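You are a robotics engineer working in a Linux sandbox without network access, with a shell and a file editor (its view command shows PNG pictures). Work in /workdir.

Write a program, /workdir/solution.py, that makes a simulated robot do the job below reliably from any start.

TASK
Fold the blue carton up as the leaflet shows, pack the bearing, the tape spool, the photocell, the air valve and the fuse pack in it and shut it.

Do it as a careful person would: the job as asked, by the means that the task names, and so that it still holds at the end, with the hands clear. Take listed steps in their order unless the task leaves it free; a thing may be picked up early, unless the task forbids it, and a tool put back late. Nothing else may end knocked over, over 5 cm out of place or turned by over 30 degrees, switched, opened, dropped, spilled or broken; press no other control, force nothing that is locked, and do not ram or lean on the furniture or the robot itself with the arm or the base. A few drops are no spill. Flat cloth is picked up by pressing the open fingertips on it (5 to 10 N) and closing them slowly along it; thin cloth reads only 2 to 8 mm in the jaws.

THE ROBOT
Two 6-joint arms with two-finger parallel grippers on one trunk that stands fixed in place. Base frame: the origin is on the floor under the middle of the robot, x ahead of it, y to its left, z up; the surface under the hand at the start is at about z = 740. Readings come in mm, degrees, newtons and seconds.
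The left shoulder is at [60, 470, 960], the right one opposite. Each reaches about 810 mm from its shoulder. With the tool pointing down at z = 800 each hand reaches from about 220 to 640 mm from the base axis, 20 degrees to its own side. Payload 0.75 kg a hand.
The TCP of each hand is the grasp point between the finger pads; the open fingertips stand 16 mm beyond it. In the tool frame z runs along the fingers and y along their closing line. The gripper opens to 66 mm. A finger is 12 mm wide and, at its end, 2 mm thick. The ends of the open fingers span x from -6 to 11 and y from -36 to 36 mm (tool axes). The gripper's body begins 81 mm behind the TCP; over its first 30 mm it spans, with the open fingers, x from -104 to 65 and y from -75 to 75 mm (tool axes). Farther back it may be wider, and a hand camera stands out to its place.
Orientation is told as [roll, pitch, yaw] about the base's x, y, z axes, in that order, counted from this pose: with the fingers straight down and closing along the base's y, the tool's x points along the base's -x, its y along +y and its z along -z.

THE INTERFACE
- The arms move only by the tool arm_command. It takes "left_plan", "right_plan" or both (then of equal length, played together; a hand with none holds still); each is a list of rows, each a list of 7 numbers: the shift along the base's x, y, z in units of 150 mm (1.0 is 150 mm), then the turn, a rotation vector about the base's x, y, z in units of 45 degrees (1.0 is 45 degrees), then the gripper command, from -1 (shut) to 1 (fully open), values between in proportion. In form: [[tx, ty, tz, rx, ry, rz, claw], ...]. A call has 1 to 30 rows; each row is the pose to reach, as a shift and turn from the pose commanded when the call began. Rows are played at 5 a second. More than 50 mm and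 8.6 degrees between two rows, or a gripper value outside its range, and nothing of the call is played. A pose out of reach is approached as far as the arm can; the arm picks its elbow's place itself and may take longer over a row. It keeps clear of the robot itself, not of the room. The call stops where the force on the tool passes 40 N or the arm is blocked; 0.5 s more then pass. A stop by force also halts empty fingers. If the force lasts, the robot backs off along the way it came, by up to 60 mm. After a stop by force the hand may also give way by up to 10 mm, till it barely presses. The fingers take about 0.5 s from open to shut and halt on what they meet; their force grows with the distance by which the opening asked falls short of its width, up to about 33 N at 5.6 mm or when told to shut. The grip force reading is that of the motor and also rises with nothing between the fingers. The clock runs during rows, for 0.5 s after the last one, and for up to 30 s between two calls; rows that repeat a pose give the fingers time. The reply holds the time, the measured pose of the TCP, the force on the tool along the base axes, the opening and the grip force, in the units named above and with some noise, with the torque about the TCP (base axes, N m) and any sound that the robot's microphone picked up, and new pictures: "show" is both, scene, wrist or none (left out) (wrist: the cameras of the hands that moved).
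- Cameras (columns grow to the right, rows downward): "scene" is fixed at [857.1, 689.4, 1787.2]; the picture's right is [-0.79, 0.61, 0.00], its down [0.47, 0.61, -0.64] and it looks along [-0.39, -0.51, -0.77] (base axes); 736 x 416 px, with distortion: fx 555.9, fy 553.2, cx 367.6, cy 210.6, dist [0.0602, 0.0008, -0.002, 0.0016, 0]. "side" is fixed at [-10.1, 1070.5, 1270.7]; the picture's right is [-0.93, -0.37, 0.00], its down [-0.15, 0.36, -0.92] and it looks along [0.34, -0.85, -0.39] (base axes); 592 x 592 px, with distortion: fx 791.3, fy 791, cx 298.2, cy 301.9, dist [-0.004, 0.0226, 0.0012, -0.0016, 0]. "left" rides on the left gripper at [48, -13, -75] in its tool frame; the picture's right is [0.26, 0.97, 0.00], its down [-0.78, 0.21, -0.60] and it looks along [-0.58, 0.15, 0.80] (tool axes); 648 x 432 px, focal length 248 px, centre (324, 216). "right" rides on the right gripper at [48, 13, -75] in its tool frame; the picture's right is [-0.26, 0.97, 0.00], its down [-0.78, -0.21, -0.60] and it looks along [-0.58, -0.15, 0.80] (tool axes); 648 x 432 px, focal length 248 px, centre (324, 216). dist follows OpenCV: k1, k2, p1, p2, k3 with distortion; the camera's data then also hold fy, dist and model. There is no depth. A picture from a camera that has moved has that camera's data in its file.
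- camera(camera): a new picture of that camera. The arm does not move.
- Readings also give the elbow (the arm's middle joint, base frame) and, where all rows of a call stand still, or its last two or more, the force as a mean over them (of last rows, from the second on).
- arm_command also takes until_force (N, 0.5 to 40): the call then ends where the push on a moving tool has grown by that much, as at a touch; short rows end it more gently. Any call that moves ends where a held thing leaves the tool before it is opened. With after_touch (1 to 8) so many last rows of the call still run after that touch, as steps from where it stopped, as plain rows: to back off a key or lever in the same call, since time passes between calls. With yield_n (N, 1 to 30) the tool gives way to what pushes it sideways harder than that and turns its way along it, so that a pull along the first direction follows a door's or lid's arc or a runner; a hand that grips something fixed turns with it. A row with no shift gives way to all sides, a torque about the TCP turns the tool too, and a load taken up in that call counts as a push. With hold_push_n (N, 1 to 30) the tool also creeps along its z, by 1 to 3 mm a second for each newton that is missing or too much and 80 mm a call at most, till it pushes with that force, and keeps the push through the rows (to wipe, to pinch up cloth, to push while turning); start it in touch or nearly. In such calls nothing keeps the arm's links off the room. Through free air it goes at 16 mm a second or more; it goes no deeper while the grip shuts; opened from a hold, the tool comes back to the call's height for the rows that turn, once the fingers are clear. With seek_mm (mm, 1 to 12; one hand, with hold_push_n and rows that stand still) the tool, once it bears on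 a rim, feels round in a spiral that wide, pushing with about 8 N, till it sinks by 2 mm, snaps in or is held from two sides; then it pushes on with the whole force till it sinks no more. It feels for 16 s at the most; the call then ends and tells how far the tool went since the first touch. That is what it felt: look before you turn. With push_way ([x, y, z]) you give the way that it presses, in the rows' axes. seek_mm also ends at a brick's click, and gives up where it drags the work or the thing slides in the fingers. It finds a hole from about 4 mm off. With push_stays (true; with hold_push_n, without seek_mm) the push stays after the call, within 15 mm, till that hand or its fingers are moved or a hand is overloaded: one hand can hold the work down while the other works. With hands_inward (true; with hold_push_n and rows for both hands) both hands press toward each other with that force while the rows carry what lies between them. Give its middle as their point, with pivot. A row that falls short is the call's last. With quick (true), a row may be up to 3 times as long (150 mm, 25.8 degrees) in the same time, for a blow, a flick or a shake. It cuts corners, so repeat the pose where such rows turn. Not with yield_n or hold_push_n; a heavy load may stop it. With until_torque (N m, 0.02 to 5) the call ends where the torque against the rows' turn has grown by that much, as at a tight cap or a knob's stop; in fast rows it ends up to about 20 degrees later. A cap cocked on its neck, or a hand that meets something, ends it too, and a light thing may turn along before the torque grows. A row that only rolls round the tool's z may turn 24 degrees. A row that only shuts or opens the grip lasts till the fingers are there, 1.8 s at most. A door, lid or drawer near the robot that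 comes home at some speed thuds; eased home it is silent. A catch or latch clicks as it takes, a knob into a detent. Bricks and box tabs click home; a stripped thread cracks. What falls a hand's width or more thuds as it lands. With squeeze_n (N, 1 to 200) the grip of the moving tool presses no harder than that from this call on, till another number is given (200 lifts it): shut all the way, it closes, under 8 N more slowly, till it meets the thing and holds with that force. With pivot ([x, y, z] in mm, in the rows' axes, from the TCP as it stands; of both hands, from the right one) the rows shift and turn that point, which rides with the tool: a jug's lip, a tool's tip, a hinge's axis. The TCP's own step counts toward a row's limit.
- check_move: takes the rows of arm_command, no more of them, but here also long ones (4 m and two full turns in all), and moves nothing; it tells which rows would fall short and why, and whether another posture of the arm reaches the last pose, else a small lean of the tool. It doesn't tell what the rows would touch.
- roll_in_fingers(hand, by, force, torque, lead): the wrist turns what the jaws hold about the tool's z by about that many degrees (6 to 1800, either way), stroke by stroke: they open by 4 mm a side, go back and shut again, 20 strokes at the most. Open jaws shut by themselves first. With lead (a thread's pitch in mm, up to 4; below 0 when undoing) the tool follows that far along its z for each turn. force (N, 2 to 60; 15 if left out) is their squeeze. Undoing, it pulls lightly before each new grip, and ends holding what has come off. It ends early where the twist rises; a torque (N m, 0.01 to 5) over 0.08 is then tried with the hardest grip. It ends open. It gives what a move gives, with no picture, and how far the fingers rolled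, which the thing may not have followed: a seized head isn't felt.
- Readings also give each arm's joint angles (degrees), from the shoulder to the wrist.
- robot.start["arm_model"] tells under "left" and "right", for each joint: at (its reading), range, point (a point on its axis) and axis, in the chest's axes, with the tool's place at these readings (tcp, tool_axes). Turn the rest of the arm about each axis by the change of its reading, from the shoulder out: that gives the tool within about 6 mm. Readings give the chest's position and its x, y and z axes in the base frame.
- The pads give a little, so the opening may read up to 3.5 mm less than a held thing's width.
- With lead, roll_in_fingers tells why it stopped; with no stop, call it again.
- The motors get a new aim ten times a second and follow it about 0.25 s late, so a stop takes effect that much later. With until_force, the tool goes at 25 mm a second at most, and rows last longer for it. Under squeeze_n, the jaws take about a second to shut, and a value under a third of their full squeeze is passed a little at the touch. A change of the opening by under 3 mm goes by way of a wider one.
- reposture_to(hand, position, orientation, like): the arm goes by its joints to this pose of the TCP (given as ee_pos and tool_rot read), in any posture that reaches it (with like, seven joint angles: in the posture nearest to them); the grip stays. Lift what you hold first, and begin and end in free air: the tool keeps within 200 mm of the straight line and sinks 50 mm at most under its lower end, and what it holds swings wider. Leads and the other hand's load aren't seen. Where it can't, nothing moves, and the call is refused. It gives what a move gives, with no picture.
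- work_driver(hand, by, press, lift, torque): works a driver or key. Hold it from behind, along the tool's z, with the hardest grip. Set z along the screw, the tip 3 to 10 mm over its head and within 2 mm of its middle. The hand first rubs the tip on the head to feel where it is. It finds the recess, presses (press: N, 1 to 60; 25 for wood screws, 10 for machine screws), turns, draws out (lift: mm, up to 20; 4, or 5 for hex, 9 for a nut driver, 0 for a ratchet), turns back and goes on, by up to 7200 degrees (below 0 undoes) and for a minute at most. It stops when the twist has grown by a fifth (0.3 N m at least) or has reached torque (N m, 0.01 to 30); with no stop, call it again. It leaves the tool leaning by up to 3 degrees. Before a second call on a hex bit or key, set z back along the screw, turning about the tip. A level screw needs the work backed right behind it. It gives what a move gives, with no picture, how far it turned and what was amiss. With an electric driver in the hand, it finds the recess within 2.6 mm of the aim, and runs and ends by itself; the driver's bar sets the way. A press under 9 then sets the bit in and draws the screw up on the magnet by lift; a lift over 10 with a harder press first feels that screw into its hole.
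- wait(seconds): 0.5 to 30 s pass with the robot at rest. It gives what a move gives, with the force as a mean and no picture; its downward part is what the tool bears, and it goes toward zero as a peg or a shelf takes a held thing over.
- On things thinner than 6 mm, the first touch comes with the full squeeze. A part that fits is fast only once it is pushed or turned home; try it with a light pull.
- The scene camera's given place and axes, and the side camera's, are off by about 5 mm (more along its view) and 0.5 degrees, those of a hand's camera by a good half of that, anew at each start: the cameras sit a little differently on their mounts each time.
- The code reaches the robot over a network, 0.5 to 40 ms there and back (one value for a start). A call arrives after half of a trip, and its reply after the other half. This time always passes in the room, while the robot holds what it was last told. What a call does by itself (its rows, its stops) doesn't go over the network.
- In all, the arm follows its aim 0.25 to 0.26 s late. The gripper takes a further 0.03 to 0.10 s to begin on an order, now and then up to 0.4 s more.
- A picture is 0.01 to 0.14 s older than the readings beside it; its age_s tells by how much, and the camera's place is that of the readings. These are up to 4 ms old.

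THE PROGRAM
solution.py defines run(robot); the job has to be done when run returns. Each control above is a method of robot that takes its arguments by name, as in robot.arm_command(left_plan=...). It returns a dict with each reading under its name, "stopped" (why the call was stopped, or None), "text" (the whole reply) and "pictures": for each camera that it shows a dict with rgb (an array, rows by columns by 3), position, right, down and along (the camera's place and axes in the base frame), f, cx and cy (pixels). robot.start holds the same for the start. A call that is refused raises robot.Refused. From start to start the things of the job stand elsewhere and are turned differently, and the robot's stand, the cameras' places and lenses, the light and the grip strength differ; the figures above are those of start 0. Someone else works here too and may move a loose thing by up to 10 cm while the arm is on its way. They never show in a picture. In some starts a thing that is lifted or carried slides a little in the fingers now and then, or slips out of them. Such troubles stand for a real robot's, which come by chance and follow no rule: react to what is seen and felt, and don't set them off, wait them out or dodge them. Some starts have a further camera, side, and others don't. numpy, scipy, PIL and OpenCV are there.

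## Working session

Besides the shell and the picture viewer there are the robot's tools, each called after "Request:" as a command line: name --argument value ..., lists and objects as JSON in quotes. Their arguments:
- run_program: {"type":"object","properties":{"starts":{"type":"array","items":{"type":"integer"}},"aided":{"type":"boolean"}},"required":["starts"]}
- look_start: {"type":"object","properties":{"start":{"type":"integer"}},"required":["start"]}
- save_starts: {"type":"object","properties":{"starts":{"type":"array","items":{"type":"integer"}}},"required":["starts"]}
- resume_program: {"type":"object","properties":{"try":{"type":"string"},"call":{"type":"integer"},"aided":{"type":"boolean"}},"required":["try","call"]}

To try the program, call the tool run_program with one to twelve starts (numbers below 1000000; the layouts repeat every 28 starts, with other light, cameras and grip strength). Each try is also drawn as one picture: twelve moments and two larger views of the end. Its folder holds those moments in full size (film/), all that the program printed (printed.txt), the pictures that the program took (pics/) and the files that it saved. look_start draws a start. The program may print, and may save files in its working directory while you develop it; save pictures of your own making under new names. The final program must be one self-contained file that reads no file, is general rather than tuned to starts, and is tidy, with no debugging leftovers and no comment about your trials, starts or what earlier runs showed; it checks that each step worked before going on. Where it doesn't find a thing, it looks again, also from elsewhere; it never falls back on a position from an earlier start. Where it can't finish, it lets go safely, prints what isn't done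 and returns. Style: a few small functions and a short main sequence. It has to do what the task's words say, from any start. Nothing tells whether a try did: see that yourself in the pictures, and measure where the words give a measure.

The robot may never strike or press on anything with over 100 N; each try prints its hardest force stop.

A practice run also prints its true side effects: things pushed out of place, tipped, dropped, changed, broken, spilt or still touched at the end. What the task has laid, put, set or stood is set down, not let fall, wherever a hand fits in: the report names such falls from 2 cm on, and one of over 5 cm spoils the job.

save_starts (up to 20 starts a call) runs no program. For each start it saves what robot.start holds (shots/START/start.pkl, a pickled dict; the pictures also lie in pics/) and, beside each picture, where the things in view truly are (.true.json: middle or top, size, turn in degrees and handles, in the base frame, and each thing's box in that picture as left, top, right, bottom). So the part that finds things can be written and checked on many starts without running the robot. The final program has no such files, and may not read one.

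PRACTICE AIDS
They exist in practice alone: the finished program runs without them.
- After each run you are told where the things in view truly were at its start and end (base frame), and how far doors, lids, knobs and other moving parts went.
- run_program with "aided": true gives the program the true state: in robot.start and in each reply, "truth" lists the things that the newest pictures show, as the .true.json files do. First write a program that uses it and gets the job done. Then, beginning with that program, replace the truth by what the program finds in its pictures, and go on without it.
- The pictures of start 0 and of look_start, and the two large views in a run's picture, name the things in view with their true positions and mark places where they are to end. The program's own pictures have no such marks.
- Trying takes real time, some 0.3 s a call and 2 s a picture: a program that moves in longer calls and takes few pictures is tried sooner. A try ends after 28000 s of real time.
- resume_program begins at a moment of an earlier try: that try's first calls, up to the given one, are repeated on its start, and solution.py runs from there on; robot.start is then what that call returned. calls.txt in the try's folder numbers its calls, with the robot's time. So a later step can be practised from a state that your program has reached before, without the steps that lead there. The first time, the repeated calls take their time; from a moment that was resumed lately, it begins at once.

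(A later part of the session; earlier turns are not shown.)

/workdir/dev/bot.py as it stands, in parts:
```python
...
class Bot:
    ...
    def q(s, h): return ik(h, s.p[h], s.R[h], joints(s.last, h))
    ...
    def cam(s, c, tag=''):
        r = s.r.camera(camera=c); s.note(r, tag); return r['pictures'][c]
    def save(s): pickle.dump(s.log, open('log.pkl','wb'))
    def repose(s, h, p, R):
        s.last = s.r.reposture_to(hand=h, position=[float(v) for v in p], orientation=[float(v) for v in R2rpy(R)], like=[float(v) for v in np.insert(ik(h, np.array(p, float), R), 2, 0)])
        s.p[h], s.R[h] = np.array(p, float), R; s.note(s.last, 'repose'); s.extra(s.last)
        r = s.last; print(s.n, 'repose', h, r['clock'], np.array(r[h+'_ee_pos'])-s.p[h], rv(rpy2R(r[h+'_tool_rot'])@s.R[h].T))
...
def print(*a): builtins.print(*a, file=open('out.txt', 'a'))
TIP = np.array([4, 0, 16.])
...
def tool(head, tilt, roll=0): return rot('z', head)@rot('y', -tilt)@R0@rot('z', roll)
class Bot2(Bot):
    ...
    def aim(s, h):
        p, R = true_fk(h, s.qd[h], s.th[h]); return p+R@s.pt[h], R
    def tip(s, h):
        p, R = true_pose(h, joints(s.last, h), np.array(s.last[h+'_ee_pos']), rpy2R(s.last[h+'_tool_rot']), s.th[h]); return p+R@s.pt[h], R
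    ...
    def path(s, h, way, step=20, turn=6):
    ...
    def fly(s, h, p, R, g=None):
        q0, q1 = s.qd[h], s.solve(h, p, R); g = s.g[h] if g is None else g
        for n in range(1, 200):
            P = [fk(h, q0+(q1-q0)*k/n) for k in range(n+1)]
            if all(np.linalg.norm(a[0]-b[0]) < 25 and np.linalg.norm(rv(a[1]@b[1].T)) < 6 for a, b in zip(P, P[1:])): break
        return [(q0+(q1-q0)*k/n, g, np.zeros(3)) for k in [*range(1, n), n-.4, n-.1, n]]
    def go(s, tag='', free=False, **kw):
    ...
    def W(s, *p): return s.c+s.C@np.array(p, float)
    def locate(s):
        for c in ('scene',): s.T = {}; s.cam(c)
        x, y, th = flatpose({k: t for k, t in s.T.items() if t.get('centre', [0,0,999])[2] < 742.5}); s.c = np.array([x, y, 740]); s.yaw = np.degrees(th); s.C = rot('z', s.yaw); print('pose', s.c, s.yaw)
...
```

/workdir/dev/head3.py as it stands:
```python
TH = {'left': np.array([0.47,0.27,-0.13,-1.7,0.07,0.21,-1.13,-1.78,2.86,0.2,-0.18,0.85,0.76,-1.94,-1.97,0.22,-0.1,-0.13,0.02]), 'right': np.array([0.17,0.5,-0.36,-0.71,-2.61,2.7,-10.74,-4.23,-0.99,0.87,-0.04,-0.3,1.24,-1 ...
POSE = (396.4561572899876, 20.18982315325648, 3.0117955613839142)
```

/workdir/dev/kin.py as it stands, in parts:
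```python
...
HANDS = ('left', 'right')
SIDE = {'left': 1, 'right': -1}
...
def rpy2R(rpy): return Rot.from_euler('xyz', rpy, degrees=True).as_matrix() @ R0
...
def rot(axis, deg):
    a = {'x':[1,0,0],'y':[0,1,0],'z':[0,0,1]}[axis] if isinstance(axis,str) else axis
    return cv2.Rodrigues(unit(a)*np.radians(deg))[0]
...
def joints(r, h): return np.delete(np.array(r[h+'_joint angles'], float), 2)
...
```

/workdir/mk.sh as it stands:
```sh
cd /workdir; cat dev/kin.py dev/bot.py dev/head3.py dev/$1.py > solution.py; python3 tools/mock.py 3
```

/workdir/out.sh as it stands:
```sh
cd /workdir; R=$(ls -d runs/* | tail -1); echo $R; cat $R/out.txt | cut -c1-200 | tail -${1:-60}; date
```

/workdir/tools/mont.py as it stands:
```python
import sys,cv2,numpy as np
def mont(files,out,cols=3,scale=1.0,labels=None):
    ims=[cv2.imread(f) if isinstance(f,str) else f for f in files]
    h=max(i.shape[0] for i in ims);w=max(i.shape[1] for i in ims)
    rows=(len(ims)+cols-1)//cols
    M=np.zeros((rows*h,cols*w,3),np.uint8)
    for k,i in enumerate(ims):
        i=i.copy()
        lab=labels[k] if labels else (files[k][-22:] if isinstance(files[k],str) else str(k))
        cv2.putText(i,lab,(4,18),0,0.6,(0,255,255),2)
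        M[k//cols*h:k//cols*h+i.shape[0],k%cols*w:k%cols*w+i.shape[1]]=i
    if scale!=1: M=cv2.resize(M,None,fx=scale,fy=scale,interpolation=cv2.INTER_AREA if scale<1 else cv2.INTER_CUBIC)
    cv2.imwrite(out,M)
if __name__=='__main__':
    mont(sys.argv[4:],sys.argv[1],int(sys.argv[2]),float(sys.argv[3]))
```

View /workdir/start0/pics/000_scene.png

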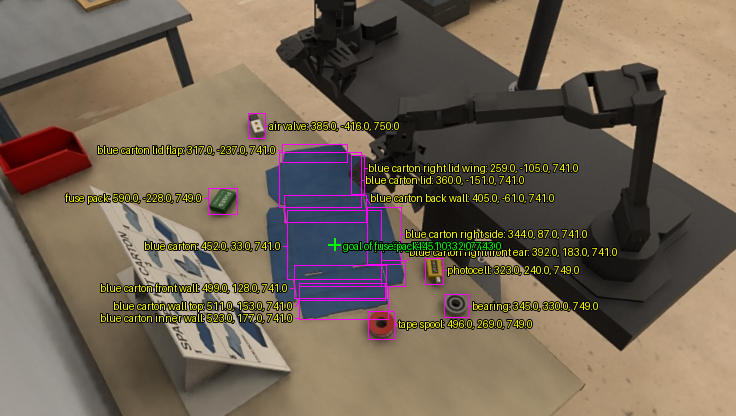

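View /workdir/runs/013_start3/film.png

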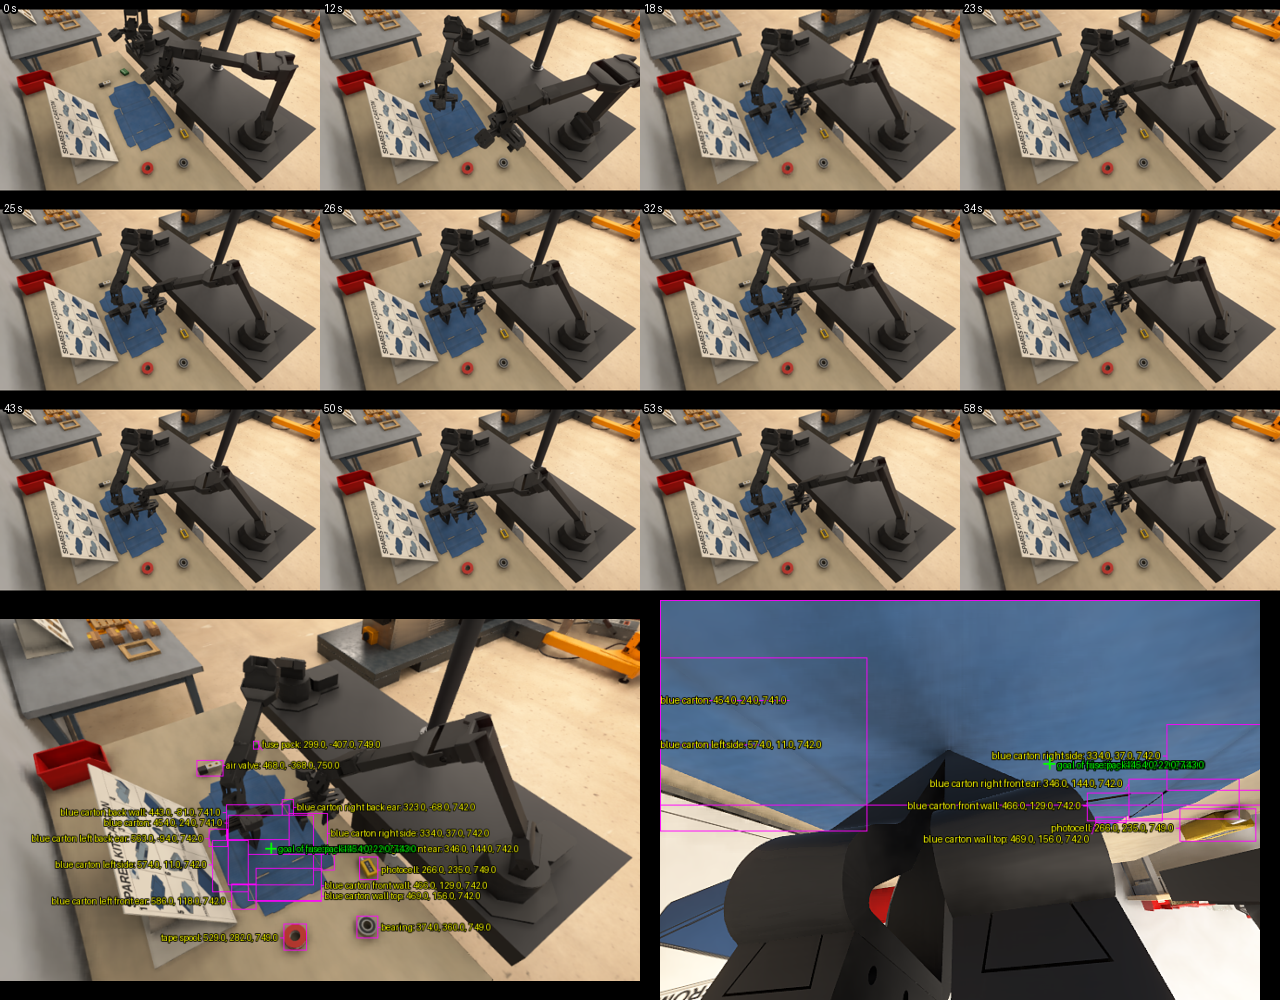

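```bash
cd /workdir; sh out.sh 100; python3 -c "
import json
for t in json.load(open('shots/3/pics/'+[f for f in __import__('os').listdir('shots/3/pics') if 'scene.true' in f][0])): print(t)
"
```

```text
runs/013_start3
1 repose left 1.4 [ 0.2 -0.7 -8.6] [0.4 1.5 0.2]
2 repose right 2.7 [ 0.1  0.9 -8.1] [-0.4  1.5  0. ]
3 above r tip [-2.  69.3 40.4] err [-2.  -0.7  0.4] F [3.4 4.3 3. ] w 66.0 
4 drag r tip [-75.   70.9  36.2] err [-0.   0.9 -3.8] F [-0.1 -0.3 -4.3] w 66.0 
pose [454.9  23.3 740. ] 173.98340514115608
6 above l tip [155.9 -20.1  38.9] err [-1.1 -0.1 -1.1] F [ 4.5 -5.9  2.6] w 66.0 
6 above r tip [-38.8  10.8  37.7] err [ 1.2  0.8 -2.3] F [6.7 7.  2.5] w 0.0 
7 down l tip [158.2 -20.2   1.6] err [ 1.2 -0.2  0.6] F [-1.2  1.4  5.9] w 65.8 
7 down r tip [-40.2   9.8   5.8] err [-0.2 -0.2  1.8] F [ 8.   6.1 21.6] w 0.0 
8 in l tip [146.9 -19.3   1.4] err [2.9 0.7 0.4] F [ 7.5 -8.1  5. ] w 66.0 
9 in l tip [142.4 -19.4   1.6] err [-1.6  0.6  0.6] F [9.  0.  6.6] w 66.0 
9 in r tip [-40.3  10.8   6. ] err [-0.3  0.8  2. ] F [-10.5  -5.6  16.8] w 0.0 
[2.5 0.5 0.9 1.6 0.6 0.1]
10 arc10 l tip [142.6 -19.5   5.1] err [-0.7  0.5 -4.2] F [ 5.3  5.6 -6.3] w 66.0 
       [456.0, 24.0, 741.0] 174.0 0; right side 4.3
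11 arc20 l tip [118.  -35.4  16.4] err [-23.1 -15.4  -0.8] F [-1.7 -0.9 -4.3] w 66.0 
       [456.0, 24.0, 741.0] 174.0 0
12 arc30 l tip [117.8 -34.6  22.3] err [-19.8 -14.6  -2.4] F [-0.9 -0.1 -5.5] w 66.0 
       [455.0, 24.0, 741.0] 174.0 0
13 arc45 l tip [123.4 -25.3  33. ] err [-6.7 -5.3 -1.6] F [ 1.   0.6 -5. ] w 66.0 
       [455.0, 24.0, 741.0] 174.0 0
14 arc60 l tip [115.1 -24.4  41.1] err [-5.2 -4.4 -1.1] F [ 4.1 -6.3  1.5] w 66.0 
       [455.0, 24.0, 741.0] 174.0 0
15 rel l tip [161.1 -20.6  32.1] err [ 1.1 -0.6 -2.9] F [-5.   7.6 -3.4] w 66.0 
       [455.0, 24.0, 741.0] 174.0 0
16 re l tip [ 96.8 -20.1  39.1] err [ 0.3 -0.1  0.1] F [ 5.8 -7.6  1.2] w 66.0 
       [455.0, 24.0, 741.0] 174.0 0
17 rel l tip [160.4 -20.3  33.6] err [ 0.4 -0.3 -1.4] F [-5.8  7.8 -4.2] w 66.0 
       [455.0, 24.0, 741.0] 174.0 0
18 wait l tip [160.9 -20.7  34.1] err [ 0.9 -0.7 -0.9] F [-5.   6.4 -3.8] w 66.0 
       [455.0, 24.0, 741.0] 174.0 0
19 re l tip [ 75.  -20.   35.7] err [-0.  -0.  -0.3] F [ 6.7 -7.2  1. ] w 66.0 
       [455.0, 24.0, 741.0] 174.0 0
20 rel l tip [161.4 -21.1  33.1] err [ 1.4 -1.1 -1.9] F [-5.7  7.3 -3.8] w 66.0 
       [455.0, 24.0, 741.0] 174.0 0
21 re l tip [ 69.2 -25.3  22.3] err [5.2 4.7 0.3] F [ 9.2 -8.1  1.7] w 66.0 
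       [455.0, 24.0, 741.0] 174.0 0
22 rel l tip [160.5 -21.3  32.5] err [ 0.5 -1.3 -2.5] F [-5.5  8.5 -3.3] w 66.0 
       [455.0, 24.0, 741.0] 174.0 0
23 wait l tip [160.7 -21.4  33.1] err [ 0.7 -1.4 -1.9] F [-4.4  5.5 -4.1] w 66.0 
       [454.0, 24.0, 741.0] 174.0 0
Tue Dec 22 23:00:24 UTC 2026
time_s
things
```

```bash
cd /workdir; python3 -c "
import json,glob
for t in json.load(open(glob.glob('shots/3/pics/*scene.true*')[0]))['things']: print(t)
"; ls runs/003_start0/pics runs/004_start15/pics pics | head -80
```

```text
{'name': 'blue carton', 'centre': [396.0, 20.0, 741.0], 'size': [193.0, 163.0, 3.0], 'yaw': 173.0, 'tilt': 0, 'foot_top_z': [740.0, 743.0], 'box': [282, 215, 377, 291]}
{'name': 'bearing', 'centre': [374.0, 360.0, 749.0], 'size': [47.0, 47.0, 18.0], 'yaw': -137.0, 'tilt': 0, 'foot_top_z': [740.0, 758.0], 'box': [410, 341, 434, 366]}
{'name': 'blue carton inside', 'top': [396.0, 19.0, 743.0], 'size': [166.0, 126.0], 'yaw': 173.0}
{'name': 'tape spool', 'centre': [529.0, 282.0, 749.0], 'size': [54.0, 54.0, 18.0], 'yaw': 66.0, 'tilt': 0, 'foot_top_z': [740.0, 758.0], 'box': [326, 350, 352, 380]}
{'name': 'photocell', 'centre': [266.0, 235.0, 749.0], 'size': [60.0, 32.0, 19.0], 'yaw': -103.0, 'tilt': 0, 'foot_top_z': [740.0, 759.0], 'box': [413, 273, 434, 299]}
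{'name': 'air valve', 'centre': [468.0, -368.0, 750.0], 'size': [78.0, 26.0, 21.0], 'yaw': -5.0, 'tilt': 0, 'foot_top_z': [740.0, 761.0], 'box': [226, 162, 256, 180]}
{'name': 'fuse pack', 'centre': [299.0, -407.0, 749.0], 'size': [60.0, 40.0, 19.0], 'yaw': -82.0, 'tilt': 0, 'foot_top_z': [740.0, 759.0], 'box': [276, 134, 297, 153]}
{'name': 'blue carton right front ear', 'centre': [291.0, 142.0, 741.0], 'handles': [[298.0, 164.0, 741.0]], 'moves': 'turns', 'axis': [0.99, -0.13, 0.0], 'pivot': [286.0, 114.0, 741.0], 'now': -0.0, 'shut_open': [90.0, 0.0], 'box': [378, 252, 401, 277]}
{'name': 'blue carton front wall', 'centre': [410.0, 125.0, 741.0], 'moves': 'turns', 'axis': [0.99, -0.13, 0.0], 'pivot': [407.0, 101.0, 741.0], 'now': -0.0, 'shut_open': [90.0, 0.0], 'box': [306, 259, 388, 308]}
{'name': 'blue carton wall top', 'centre': [414.0, 152.0, 741.0], 'moves': 'turns', 'axis': [0.99, -0.13, 0.0], 'pivot': [413.0, 149.0, 741.0], 'now': -0.0, 'shut_open': [90.0, 0.0], 'box': [315, 274, 387, 310]}
{'name': 'blue carton inner wall', 'centre': [417.0, 179.0, 741.0], 'handles': [[419.0, 195.0, 741.0]], 'moves': 'turns', 'axis': [0.99, -0.13, 0.0], 'pivot': [414.0, 156.0, 741.0], 'now': 0.0, 'shut_open': [90.0, 0.0], 'box': [316, 277, 396, 326]}
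{'name': 'blue carton right side', 'centre': [277.0, 36.0, 741.0], 'moves': 'turns', 'axis': [0.13, 0.99, 0.0], 'pivot': [301.0, 33.0, 741.0], 'now': 0.0, 'shut_open': [90.0, 0.0], 'box': [350, 210, 393, 258]}
{'name': 'blue carton right lid wing', 'centre': [260.0, -173.0, 741.0], 'handles': [[245.0, -182.0, 741.0]], 'moves': 'turns', 'axis': [0.13, 0.99, 0.0], 'pivot': [278.0, -172.0, 741.0], 'now': 0.0, 'shut_open': [90.0, 0.0], 'box': [321, 171, 346, 203]}
{'name': 'blue carton lid', 'centre': [370.0, -184.0, 741.0], 'moves': 'turns', 'axis': [-0.99, 0.13, 0.0], 'pivot': [380.0, -108.0, 741.0], 'now': 0.0, 'shut_open': [90.0, 0.0], 'box': [261, 170, 340, 227]}
{'name': 'blue carton back wall', 'centre': [383.0, -85.0, 741.0], 'moves': 'turns', 'axis': [-0.99, 0.13, 0.0], 'pivot': [386.0, -61.0, 741.0], 'now': -0.0, 'shut_open': [90.0, 0.0], 'box': [277, 203, 349, 241]}
{'name': 'blue carton right back ear', 'centre': [263.0, -68.0, 741.0], 'handles': [[265.0, -89.0, 741.0]], 'moves': 'turns', 'axis': [-0.99, 0.13, 0.0], 'pivot': [266.0, -42.0, 741.0], 'now': 0.0, 'shut_open': [90.0, 0.0], 'box': [343, 198, 364, 215]}
pics:

runs/003_start0/pics:
000_left.json
000_left.png
000_right.json
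000_right.png
000_scene.json
000_scene.png
000_side.json
000_side.png
002_left.json
002_left.png
004_left.json
004_left.png
006_left.json
006_left.png
009_left.json
009_left.png
011_left.json
011_left.png
012_side.json
012_side.png
015_left.json
015_left.png
016_side.json
016_side.png
019_left.json
019_left.png
020_side.json
020_side.png
022_left.json
022_left.png
023_side.json
023_side.png

runs/004_start15/pics:
000_left.json
000_left.png
000_right.json
000_right.png
000_scene.json
000_scene.png
000_side.json
000_side.png
002_left.json
002_left.png
004_left.json
004_left.png
005_left.json
005_left.png
007_left.json
007_left.png
008_left.json
008_left.png
010_left.json
010_left.png
011_left.json
011_left.png
013_left.json
013_left.png
014_left.json
014_left.png
016_left.json
016_left.png
017_left.json
017_left.png
019_left.json
019_left.png
020_left.json
020_left.png
022_left.json
022_left.png
023_left.json
023_left.png
025_left.json
025_left.png
027_left.json
027_left.png
028_left.json
```

View /workdir/start0/pics/000_side.png

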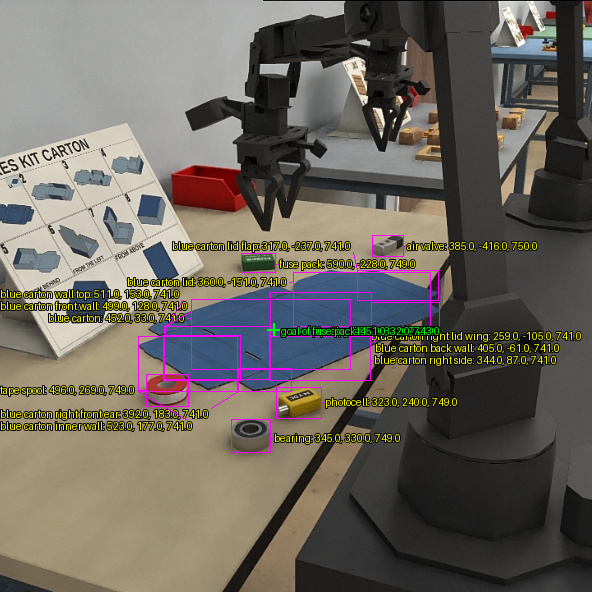

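```bash
cd /workdir; cat >> dev/bot.py <<'EOF'
def settle(b, h, n=2):
    for i in range(n):
        e = b.qd[h]-joints(b.last, h)
        if np.linalg.norm(b.tip(h)[0]-b.aim(h)[0]) < .6: break
        b.bias[h] = b.bias[h]+e; b.dir[h] = np.where(abs(e) > .06, np.sign(e), b.dir[h])
        b.go('settle', **{h: b.path(h, [()])})
EOF
cat > dev/e6.py <<'EOF'
def run(robot):
    b = Bot2(robot, TH); b.c = np.array([*POSE[:2], 740]); yaw = np.degrees(POSE[2]); b.C = C = rot('z', yaw); W = b.W
    try:
        for h in HANDS: b.repose(h, [400, 350*SIDE[h], 1000], rpy2R([0,0,0])); b.qd[h] = b.q(h)
        RR = tool(57, 10, 0)
        b.go('above', True, right=b.fly('right', W(0,70,40), RR, 66))
        b.go('drag', right=b.path('right', [(W(0,70,4),), (None,None,None,[0,0,-5]), (W(-55,70,4),), (None,None,None,[0,0,0]), (W(-55,70,40),)], 8))
        b.locate(); C = b.C; yaw = b.yaw
        RR = tool(85, 30, 0); RL = tool(yaw+90, 0, 0); L = 'left'
        b.go('above', True, right=b.fly('right', W(0,50,40), RR, 0), left=b.fly(L, W(120.7,-136.5,40), RL, 44))
        b.go('down', right=b.path('right', [(W(0,50,4),), (None,None,None,[0,0,-12])], 8), left=b.path(L, [(W(120.7,-136.5,9),)], 8))
        settle(b, L)
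        b.go('down', left=b.path(L, [(W(120.7,-136.5,0),)], 3), show='wrist')
        b.go('pinch', left=b.path(L, [(W(119.5,-136.5,0),None,40),(W(118.3,-136.5,0),None,36),(None,None,32),(None,None,28),()], 3), show='wrist')
        def turn(a):
            M = rot('y', -a); return (W(*([96.5,-136.5,1.5]+M@[21.8,0,-1.])), C@M@C.T@RL)
        a0 = 0
        for a in (10, 20, 30, 45):
            b.go(f'turn{a}', left=b.path(L, [turn(x) for x in range(a0+5, a+1, 5)]), show='scene'); a0 = a
        b.go('open', left=b.path(L, [(None,None,50),(),(W(100,-150,60),)]), show='scene')
        b.cam('side')
    except Stop: pass
    finally:
        b.save()
EOF
sh mk.sh e6
```

```text
ok 15 calls 22.5 s
```

Request:
run_program --starts '[3]' --aided true

```text
start 3: the program ran to its end; ended at 28 s after 17 calls; force stops 0; side effects: kit box is still touched; picture: runs/014_start3/film.png
truly, at the start (base frame, mm): blue carton middle [396.0, 20.0, 741.0], turned 173.0 degrees; bearing middle [374.0, 360.0, 749.0], turned -137.0 degrees; blue carton inside top [396.0, 19.0, 743.0], turned 173.0 degrees; tape spool middle [529.0, 282.0, 749.0], turned 66.0 degrees; photocell middle [266.0, 235.0, 749.0], turned -103.0 degrees; air valve middle [468.0, -368.0, 750.0], turned -5.0 degrees; fuse pack middle [299.0, -407.0, 749.0], turned -82.0 degrees; blue carton right front ear middle [291.0, 142.0, 741.0], turned to -0.0 degrees (shut 90.0, open 0.0); blue carton front wall middle [410.0, 125.0, 741.0], turned to -0.0 degrees (shut 90.0, open 0.0); blue carton wall top middle [414.0, 152.0, 741.0], turned to -0.0 degrees (shut 90.0, open 0.0); blue carton inner wall middle [417.0, 179.0, 741.0], turned to 0.0 degrees (shut 90.0, open 0.0);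 blue carton right side middle [277.0, 36.0, 741.0], turned to 0.0 degrees (shut 90.0, open 0.0); blue carton right lid wing middle [260.0, -173.0, 741.0], turned to 0.0 degrees (shut 90.0, open 0.0); blue carton lid middle [370.0, -184.0, 741.0], turned to 0.0 degrees (shut 90.0, open 0.0); blue carton back wall middle [383.0, -85.0, 741.0], turned to -0.0 degrees (shut 90.0, open 0.0); blue carton right back ear middle [263.0, -68.0, 741.0], turned to 0.0 degrees (shut 90.0, open 0.0)
truly, at the end (base frame, mm): blue carton middle [439.0, 23.0, 741.0], turned 173.0 degrees; bearing middle [374.0, 360.0, 749.0], turned -137.0 degrees; blue carton inside top [439.0, 21.0, 743.0], turned 173.0 degrees; tape spool middle [529.0, 282.0, 749.0], turned 66.0 degrees; photocell middle [266.0, 235.0, 749.0], turned -103.0 degrees; air valve middle [468.0, -368.0, 750.0], turned -5.0 degrees; fuse pack middle [299.0, -407.0, 749.0], turned -82.0 degrees; blue carton back wall middle [427.0, -82.0, 741.0], turned to 0.1 degrees (shut 90.0, open 0.0); blue carton right front ear middle [332.0, 144.0, 742.0], turned to -0.0 degrees (shut 90.0, open 0.0); blue carton wall top middle [455.0, 155.0, 742.0], turned to -0.0 degrees (shut 90.0, open 0.0); blue carton inner wall middle [458.0, 182.0, 742.0], turned to -0.0 degrees (shut 90.0, open 0.0); blue carton front wall middle [451.0, 128.0, 742.0], turned to 0.1 degrees (shut 90.0, open 0.0); blue carton right back ear middle [307.0, -67.0, 742.0], turned to 0.3 degrees (shut 90.0, open 0.0); blue carton right side middle [319.0, 37.0, 742.0], turned to 0.4 degrees (shut 90.0, open 0.0); blue carton left back ear middle [547.0, -95.0, 742.0], turned to 0.2 degrees (shut 90.0, open 0.0); blue carton left side middle [559.0,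 9.0, 742.0], turned to 0.2 degrees (shut 90.0, open 0.0)
truly, parts that move: blue carton right front ear turns from 90 (shut) to 0 (open) degrees: -0 at the start, -0.2 to -0 on the way, -0 at the end; blue carton front wall turns from 90 (shut) to 0 (open) degrees: -0 at the start, -0 to 0.1 on the way, 0.1 at the end; blue carton wall top turns from 90 (shut) to 0 (open) degrees: -0 at the start, -0 to -0 on the way, -0 at the end; blue carton inner wall turns from 90 (shut) to 0 (open) degrees: 0 at the start, 0 to 0 on the way, -0 at the end; blue carton right side turns from 90 (shut) to 0 (open) degrees: 0 at the start, 0 to 0.4 on the way, 0.4 at the end; blue carton right lid wing turns from 90 (shut) to 0 (open) degrees: 0 at the start, 0 to 0 on the way, 0 at the end; blue carton lid turns from 90 (shut) to 0 (open) degrees: 0 at the start, 0 to 0 on the way, -0 at the end; blue carton back wall turns from 90 (shut) to 0 (open) degrees: -0 at the start, -0 to 0.1 on the way, 0.1 at the end
```

```bash
cd /workdir; sh out.sh; R=$(ls -d runs/* | tail -1); ls $R/pics | grep png
```

```text
runs/014_start3
1 repose left 1.4 [ 0.1 -1.1 -8.5] [0.4 1.5 0.1]
2 repose right 2.7 [-0.1  1.1 -8.1] [-0.4  1.5  0. ]
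3 above r tip [-0.8 71.1 38.6] err [-0.8  1.1 -1.4] F [5.4 7.5 2.7] w 66.0 
4 drag r tip [-56.3  71.   37.7] err [-1.3  1.  -2.3] F [ 0.3  0.2 -4.4] w 66.0 
pose [437.5  22.7 740. ] 173.42949961331206
6 above l tip [ 121.4 -136.6   38.8] err [ 0.7 -0.1 -1.2] F [-0.1  0.2  3.1] w 43.9 
6 above r tip [ 1.2 51.4 36.8] err [ 1.2  1.4 -3.2] F [-6.6 -7.6 -4. ] w 0.0 
7 down l tip [ 121.3 -136.2    9.8] err [0.6 0.3 0.8] F [-1.3  1.   2.5] w 43.9 
7 down r tip [ 0.4 49.5  5.4] err [ 0.4 -0.5  1.4] F [ 7.3  7.  22.4] w 0.0 
8 settle l tip [ 121.5 -137.3    7.9] err [ 0.8 -0.8 -1.1] F [ 0.9 -0.8  3. ] w 43.9 
9 settle l tip [ 120.7 -136.2    9. ] err [ 0.   0.3 -0. ] F [-5.1  4.6 -3.5] w 43.9 
10 down l tip [ 120.2 -136.8    3.8] err [-0.5 -0.3  3.8] F [ 4.5 -2.7 13.2] w 43.5 
       [438.0, 23.0, 741.0] 173.0 0
11 pinch l tip [ 116.  -136.7    4.3] err [-2.3 -0.2  4.3] F [ 6.4 -5.8 13.4] w 28.9 
       [438.0, 23.0, 741.0] 173.0 0
12 turn10 l tip [ 115.3 -136.8    7. ] err [-2.9 -0.3  2.7] F [ 4.2 -4.5  4.8] w 27.8 
       [438.0, 23.0, 741.0] 173.0 0
13 turn20 l tip [ 114.9 -136.5    9.6] err [-2.4  0.   1.6] F [ 4.8 -4.   3.2] w 27.8 
       [438.0, 23.0, 741.0] 173.0 0
14 turn30 l tip [ 114.1 -136.6   12.6] err [-1.8 -0.1  1. ] F [ 5.3 -4.4  3.2] w 27.8 
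       [438.0, 23.0, 741.0] 173.0 0
15 turn45 l tip [ 113.1 -136.6   17.2] err [ 0.5 -0.1  1. ] F [ 8.3 -4.5  2.9] w 27.8 
       [439.0, 24.0, 741.0] 173.0 0
16 open l tip [  99.6 -149.5   58.1] err [-0.4  0.5 -1.9] F [-0.2  0.7 -4.4] w 49.6 
       [439.0, 23.0, 741.0] 173.0 0
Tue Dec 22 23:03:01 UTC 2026
000_left.png
000_right.png
000_scene.png
000_side.png
006_scene.png
012_left.png
013_left.png
014_scene.png
015_scene.png
016_scene.png
017_scene.png
018_scene.png
019_side.png
```

```bash
cd /workdir; R=$(ls -d runs/* | tail -1); python3 tools/mont.py tmp/m.png 2 1 $R/pics/012_left.png $R/pics/013_left.png
```

```text
(no output)
```

View /workdir/tmp/m.png

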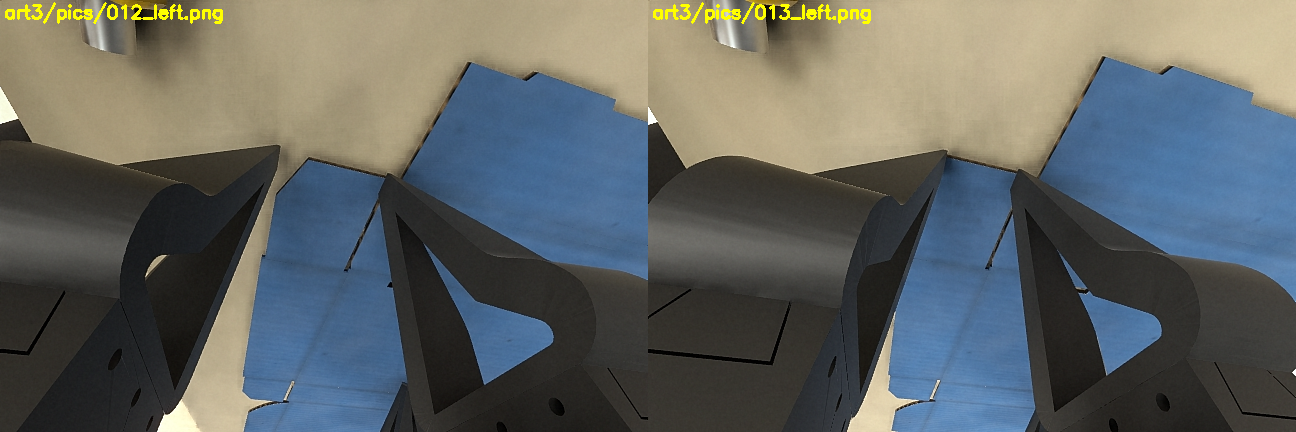

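```bash
cd /workdir; python3 - <<'EOF'
s=open('dev/e6.py').read()
s=s.replace("W(120.7,-136.5,40)","W(118.7,-148,40)").replace("W(120.7,-136.5,9)","W(118.7,-148,9)").replace("[(W(120.7,-136.5,0),)]","[(W(118.7,-148,1),),(W(118.7,-136,1),),(W(118.7,-136,0),)]").replace("W(119.5,-136.5,0)","W(117.5,-136,0)").replace("W(118.3,-136.5,0)","W(116.5,-136,0)").replace("[96.5,-136.5,1.5]","[94.7,-136,2.5]")
open('dev/e6.py','w').write(s)
EOF
sh mk.sh e6
```

```text
ok 15 calls 23.5 s
```

Request:
run_program --starts '[3]' --aided true

```text
start 3: the program ran to its end; ended at 28 s after 17 calls; force stops 0; side effects: kit box is still touched; picture: runs/015_start3/film.png
truly, at the start (base frame, mm): blue carton middle [396.0, 20.0, 741.0], turned 173.0 degrees; bearing middle [374.0, 360.0, 749.0], turned -137.0 degrees; blue carton inside top [396.0, 19.0, 743.0], turned 173.0 degrees; tape spool middle [529.0, 282.0, 749.0], turned 66.0 degrees; photocell middle [266.0, 235.0, 749.0], turned -103.0 degrees; air valve middle [468.0, -368.0, 750.0], turned -5.0 degrees; fuse pack middle [299.0, -407.0, 749.0], turned -82.0 degrees; blue carton right front ear middle [291.0, 142.0, 741.0], turned to -0.0 degrees (shut 90.0, open 0.0); blue carton front wall middle [410.0, 125.0, 741.0], turned to -0.0 degrees (shut 90.0, open 0.0); blue carton wall top middle [414.0, 152.0, 741.0], turned to -0.0 degrees (shut 90.0, open 0.0); blue carton inner wall middle [417.0, 179.0, 741.0], turned to 0.0 degrees (shut 90.0, open 0.0); blue carton right side middle [277.0, 36.0, 741.0], turned to 0.0 degrees (shut 90.0, open 0.0); blue carton right lid wing middle [260.0, -173.0, 741.0], turned to 0.0 degrees (shut 90.0, open 0.0); blue carton lid middle [370.0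, -184.0, 741.0], turned to 0.0 degrees (shut 90.0, open 0.0); blue carton back wall middle [383.0, -85.0, 741.0], turned to -0.0 degrees (shut 90.0, open 0.0); blue carton right back ear middle [263.0, -68.0, 741.0], turned to 0.0 degrees (shut 90.0, open 0.0)
truly, at the end (base frame, mm): blue carton middle [438.0, 26.0, 741.0], turned 174.0 degrees; bearing middle [374.0, 360.0, 749.0], turned -137.0 degrees; blue carton inside top [438.0, 25.0, 743.0], turned 174.0 degrees; tape spool middle [529.0, 282.0, 749.0], turned 66.0 degrees; photocell middle [266.0, 235.0, 749.0], turned -103.0 degrees; air valve middle [468.0, -368.0, 750.0], turned -5.0 degrees; fuse pack middle [299.0, -407.0, 749.0], turned -82.0 degrees; blue carton back wall middle [427.0, -79.0, 741.0], turned to 0.1 degrees (shut 90.0, open 0.0); blue carton right front ear middle [330.0, 146.0, 742.0], turned to 0.0 degrees (shut 90.0, open 0.0); blue carton inner wall middle [456.0, 185.0, 742.0], turned to 0.4 degrees (shut 90.0, open 0.0); blue carton wall top middle [453.0, 159.0, 741.0], turned to -0.0 degrees (shut 90.0, open 0.0); blue carton front wall middle [450.0, 132.0, 741.0], turned to -0.0 degrees (shut 90.0, open 0.0); blue carton right back ear middle [307.0, -65.0, 742.0], turned to 0.1 degrees (shut 90.0, open 0.0); blue carton right side middle [318.0, 40.0, 742.0], turned to 0.1 degrees (shut 90.0, open 0.0); blue carton left back ear middle [547.0, -91.0, 742.0], turned to 0.1 degrees (shut 90.0, open 0.0); blue carton left side middle [558.0, 13.0, 742.0], turned to 0.1 degrees (shut 90.0, open 0.0)
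truly, parts that move: blue carton right front ear turns from 90 (shut) to 0 (open) degrees: -0 at the start, -0 to 8 on the way, 0 at the end; blue carton front wall turns from 90 (shut) to 0 (open) degrees: -0 at the start, -0 to 0.1 on the way, -0 at the end; blue carton wall top turns from 90 (shut) to 0 (open) degrees: -0 at the start, -0 to -0 on the way, -0 at the end; blue carton inner wall turns from 90 (shut) to 0 (open) degrees: 0 at the start, 0 to 0.4 on the way, 0.4 at the end; blue carton right side turns from 90 (shut) to 0 (open) degrees: 0 at the start, 0 to 0.1 on the way, 0.1 at the end; blue carton right lid wing turns from 90 (shut) to 0 (open) degrees: 0 at the start, 0 to 0 on the way, 0 at the end; blue carton lid turns from 90 (shut) to 0 (open) degrees: 0 at the start, 0 to 0 on the way, -0 at the end; blue carton back wall turns from 90 (shut) to 0 (open) degrees: -0 at the start, -0 to 0.1 on the way, 0.1 at the end
```

```bash
cd /workdir; sh out.sh 18; R=$(ls -d runs/* | tail -1); python3 tools/mont.py tmp/m.png 2 1 $(ls $R/pics/*_left.png | tail -2)
```

```text
runs/015_start3
7 down l tip [ 120.1 -147.3    9.7] err [1.4 0.7 0.7] F [-1.5  1.   2.5] w 43.9 
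7 down r tip [ 0.4 50.   5.3] err [0.4 0.  1.3] F [ 5.7  5.3 23.5] w 0.0 
8 settle l tip [ 118.3 -147.4    8. ] err [-0.4  0.6 -1. ] F [ 5.5 -3.9  2.6] w 43.9 
9 settle l tip [ 118.7 -149.6    7.7] err [ 0.  -1.6 -1.3] F [-6.3  3.9 -4.7] w 43.9 
10 down l tip [ 116.3 -147.7    1.8] err [ -2.4 -11.7   1.8] F [ 11.4 -15.6  16.1] w 42.9 
       [438.0, 26.0, 741.0] 174.0 0
11 pinch l tip [ 111.1 -146.2    1.6] err [ -5.4 -10.2   1.6] F [ 7.9 -9.9 11.5] w 27.6 
       [438.0, 26.0, 741.0] 174.0 0
12 turn10 l tip [ 111.5 -145.9    4.5] err [-4.8 -9.9 -0.8] F [ 4.6 -8.2  2.8] w 28.1 
       [438.0, 26.0, 741.0] 174.0 0; right front ear 4.1
13 turn20 l tip [ 112.7 -145.     7.5] err [-2.8 -9.  -1.5] F [ 7.1 -7.   2.9] w 28.1 
       [438.0, 26.0, 741.0] 174.0 0; right front ear 8.0
14 turn30 l tip [ 111.2 -140.4   12.7] err [-2.9 -4.4  0.2] F [ 5.7 -4.1  2.3] w 28.3 
       [438.0, 26.0, 741.0] 174.0 0; right front ear 5.7
15 turn45 l tip [ 109.4 -139.7   17.5] err [-1.4 -3.7  0.2] F [ 5.9 -4.6  1.1] w 28.3 
       [438.0, 26.0, 741.0] 174.0 0; right front ear 7.9
16 open l tip [ 100.1 -151.7   57.7] err [ 0.1 -1.7 -2.3] F [-1.3  0.5 -3.8] w 50.2 
       [438.0, 26.0, 741.0] 174.0 0
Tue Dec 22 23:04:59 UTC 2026
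```

View /workdir/tmp/m.png

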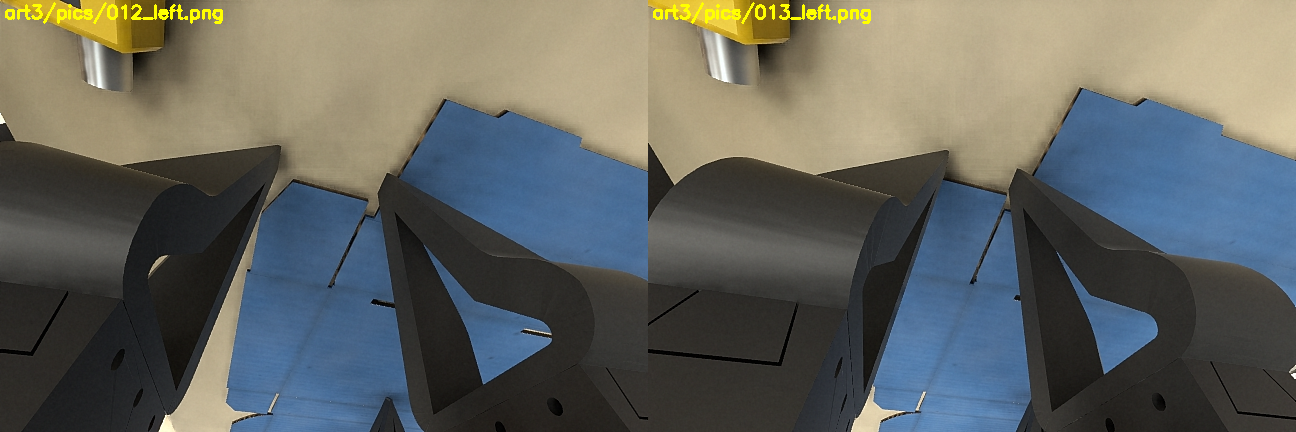

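```bash
cd /workdir; cat >> dev/bot.py <<'EOF'
def crease(b, h, hinge, out, width, angles, press=15, sgn=1, inset=5):
    """hinge: carton xy; out: carton direction in degrees"""
    u = b.C@rot('z', out)[:,0]; ax = np.cross(u, [0,0,1]); H = b.W(*hinge, 3)
    R = tool(b.yaw+out+90*sgn, 0); s = np.sign(R[:,1]@u); R = rot(ax, -3)@R
    g = min(66, width+inset+5); g1 = width+inset-8; P = H-u*inset
    b.pt[h] = TIP-[0, s*g/2, 0]
    b.go('above', True, **{h: b.fly(h, P+[0,0,40], R, g)})
    b.go('down', **{h: b.path(h, [(P+[0,0,1.5],), (None,None,None,[0,0,-press])], 8)})
    b.go('pinch', **{h: b.path(h, [(P-u*2.5+[0,0,1.5],None,g-5),(None,None,g1),()], 8)}, show='wrist'); print('grip', b.last[h+'_gripper_force'])
    b.pt[h] = TIP-[0, s*b.last[h+'_gripper_width']/2, 0]
    for a in angles:
        b.go(f'turn{a}', **{h: b.path(h, [(None, rot(ax, a)@R)], 8, 3)}, show='wrist'); print('grip', b.last[h+'_gripper_force'])
    b.go('open', **{h: b.path(h, [(None,None,g,[0,0,0]),(),(b.aim(h)[0]+[0,0,40],),(None,R)])}, show='wrist')
EOF
cat > dev/e7.py <<'EOF'
def run(robot):
    b = Bot2(robot, TH); b.c = np.array([*POSE[:2], 740]); b.yaw = yaw = np.degrees(POSE[2]); b.C = C = rot('z', yaw); W = b.W
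    try:
        for h in HANDS: b.repose(h, [400, 350*SIDE[h], 1000], rpy2R([0,0,0])); b.qd[h] = b.q(h)
        crease(b, 'left', (96.5,-30), 0, 48.2, (10,20,30,45))
        b.cam('side')
    except Stop: pass
    finally:
        b.save()
EOF
sh mk.sh e7
```

```text
ok 11 calls 15.400000000000004 s
```

Request:
run_program --starts '[3]' --aided true

```text
start 3: the program ran to its end; ended at 21 s after 10 calls; force stops 1, the hardest at 42 N; side effects: kit box is still touched; picture: runs/016_start3/film.png
truly, at the start (base frame, mm): blue carton middle [396.0, 20.0, 741.0], turned 173.0 degrees; bearing middle [374.0, 360.0, 749.0], turned -137.0 degrees; blue carton inside top [396.0, 19.0, 743.0], turned 173.0 degrees; tape spool middle [529.0, 282.0, 749.0], turned 66.0 degrees; photocell middle [266.0, 235.0, 749.0], turned -103.0 degrees; air valve middle [468.0, -368.0, 750.0], turned -5.0 degrees; fuse pack middle [299.0, -407.0, 749.0], turned -82.0 degrees; blue carton right front ear middle [291.0, 142.0, 741.0], turned to -0.0 degrees (shut 90.0, open 0.0); blue carton front wall middle [410.0, 125.0, 741.0], turned to -0.0 degrees (shut 90.0, open 0.0); blue carton wall top middle [414.0, 152.0, 741.0], turned to -0.0 degrees (shut 90.0, open 0.0); blue carton inner wall middle [417.0, 179.0, 741.0], turned to 0.0 degrees (shut 90.0, open 0.0); blue carton right side middle [277.0, 36.0, 741.0], turned to 0.0 degrees (shut 90.0, open 0.0); blue carton right lid wing middle [260.0, -173.0, 741.0], turned to 0.0 degrees (shut 90.0, open 0.0); blue carton lid middle [370.0, -184.0, 741.0], turned to 0.0 degrees (shut 90.0, open 0.0); blue carton back wall middle [383.0, -85.0, 741.0], turned to -0.0 degrees (shut 90.0, open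 0.0); blue carton right back ear middle [263.0, -68.0, 741.0], turned to 0.0 degrees (shut 90.0, open 0.0)
truly, at the end (base frame, mm): blue carton middle [397.0, 20.0, 741.0], turned 173.0 degrees; bearing middle [374.0, 360.0, 749.0], turned -137.0 degrees; blue carton inside top [397.0, 18.0, 743.0], turned 173.0 degrees; tape spool middle [529.0, 282.0, 749.0], turned 66.0 degrees; photocell middle [266.0, 235.0, 749.0], turned -103.0 degrees; air valve middle [468.0, -368.0, 750.0], turned -5.0 degrees; fuse pack middle [299.0, -407.0, 749.0], turned -82.0 degrees; blue carton right side middle [277.0, 35.0, 742.0], turned to 0.7 degrees (shut 90.0, open 0.0); blue carton right front ear middle [290.0, 141.0, 742.0], turned to 0.0 degrees (shut 90.0, open 0.0); blue carton front wall middle [410.0, 125.0, 742.0], turned to 0.1 degrees (shut 90.0, open 0.0); blue carton right back ear middle [265.0, -70.0, 742.0], turned to 0.1 degrees (shut 90.0, open 0.0); blue carton wall top middle [413.0, 152.0, 742.0], turned to -0.0 degrees (shut 90.0, open 0.0); blue carton inner wall middle [416.0, 179.0, 742.0], turned to -0.0 degrees (shut 90.0, open 0.0); blue carton back wall middle [384.0, -85.0, 742.0], turned to 0.0 degrees (shut 90.0, open 0.0); blue carton left side middle [517.0, 5.0, 742.0], turned to 0.0 degrees (shut 90.0, open 0.0); blue carton right lid wing middle [262.0, -175.0, 742.0], turned to 0.0 degrees (shut 90.0, open 0.0)
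truly, parts that move: blue carton right front ear turns from 90 (shut) to 0 (open) degrees: -0 at the start, -0 to -0 on the way, 0 at the end; blue carton front wall turns from 90 (shut) to 0 (open) degrees: -0 at the start, -0 to 0.1 on the way, 0.1 at the end; blue carton wall top turns from 90 (shut) to 0 (open) degrees: -0 at the start, -0 to -0 on the way, -0 at the end; blue carton inner wall turns from 90 (shut) to 0 (open) degrees: 0 at the start, 0 to 0 on the way, -0 at the end; blue carton right side turns from 90 (shut) to 0 (open) degrees: 0 at the start, 0 to 0.7 on the way, 0.7 at the end; blue carton right lid wing turns from 90 (shut) to 0 (open) degrees: 0 at the start, 0 to 0 on the way, 0 at the end; blue carton lid turns from 90 (shut) to 0 (open) degrees: 0 at the start, 0 to 0 on the way, 0 at the end; blue carton back wall turns from 90 (shut) to 0 (open) degrees: -0 at the start, -0 to 0.1 on the way, 0 at the end
```

```bash
cd /workdir; sh out.sh 28; R=$(ls -d runs/* | tail -1); python3 tools/mont.py tmp/m.png 3 .7 $(ls $R/pics/*_left.png | tail -6)
```

```text
runs/016_start3
1 repose left 1.4 [ 0.2 -0.7 -8.6] [0.4 1.5 0.2]
2 repose right 2.7 [ 0.1  0.9 -8.1] [-0.4  1.5  0. ]
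3 above l tip [ 89.4 -28.6  42.5] err [-2.1  1.4 -0.5] F [ 2.4 -3.5  2.1] w 58.0 
4 down l tip [ 93.7 -32.1   3.9] err [ 2.2 -2.1 -0.6] F [-1.6  0.2 23.7] w 58.3 
5 pinch l tip [ 91.3 -32.3   4. ] err [ 2.3 -2.3 -0.5] F [ 2.1 -5.2 21. ] w 49.4 
       [395.0, 21.0, 741.0] 173.0 0
grip 12.6
6 turn10 l tip [ 94.4 -32.    3.8] err [ 1.  -2.  -0.5] F [ 3.6 -3.7 19.1] w 44.9 
       [394.0, 21.0, 741.0] 173.0 0
grip 0.0
7 turn20 l tip [ 94.  -32.4   3.5] err [ 0.6 -2.4 -0.8] F [ 7.2 -5.4 21.3] w 44.1 
       [394.0, 21.0, 741.0] 173.0 0
grip 0.0
8 turn30 l tip [ 92.9 -32.4   3.3] err [-0.4 -2.4 -1. ] F [ 7.6 -3.7 22.9] w 43.4 
       [394.0, 21.0, 741.0] 173.0 0
grip 0.0
9 turn45 l tip [ 92.7 -32.3   2.4] err [-0.7 -2.3 -1.9] F [12.7 -5.9 27.5] w 42.1 
       [394.0, 21.0, 741.0] 173.0 0
grip 0.1
   !! stops so far: 1, the hardest at 42 N
   !! stopped in row 2 (left hand): the force on the tool passed its limit at 42 N (the readings are from after the stop); the commanded pose is now the measured one
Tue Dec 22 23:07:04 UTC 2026
```

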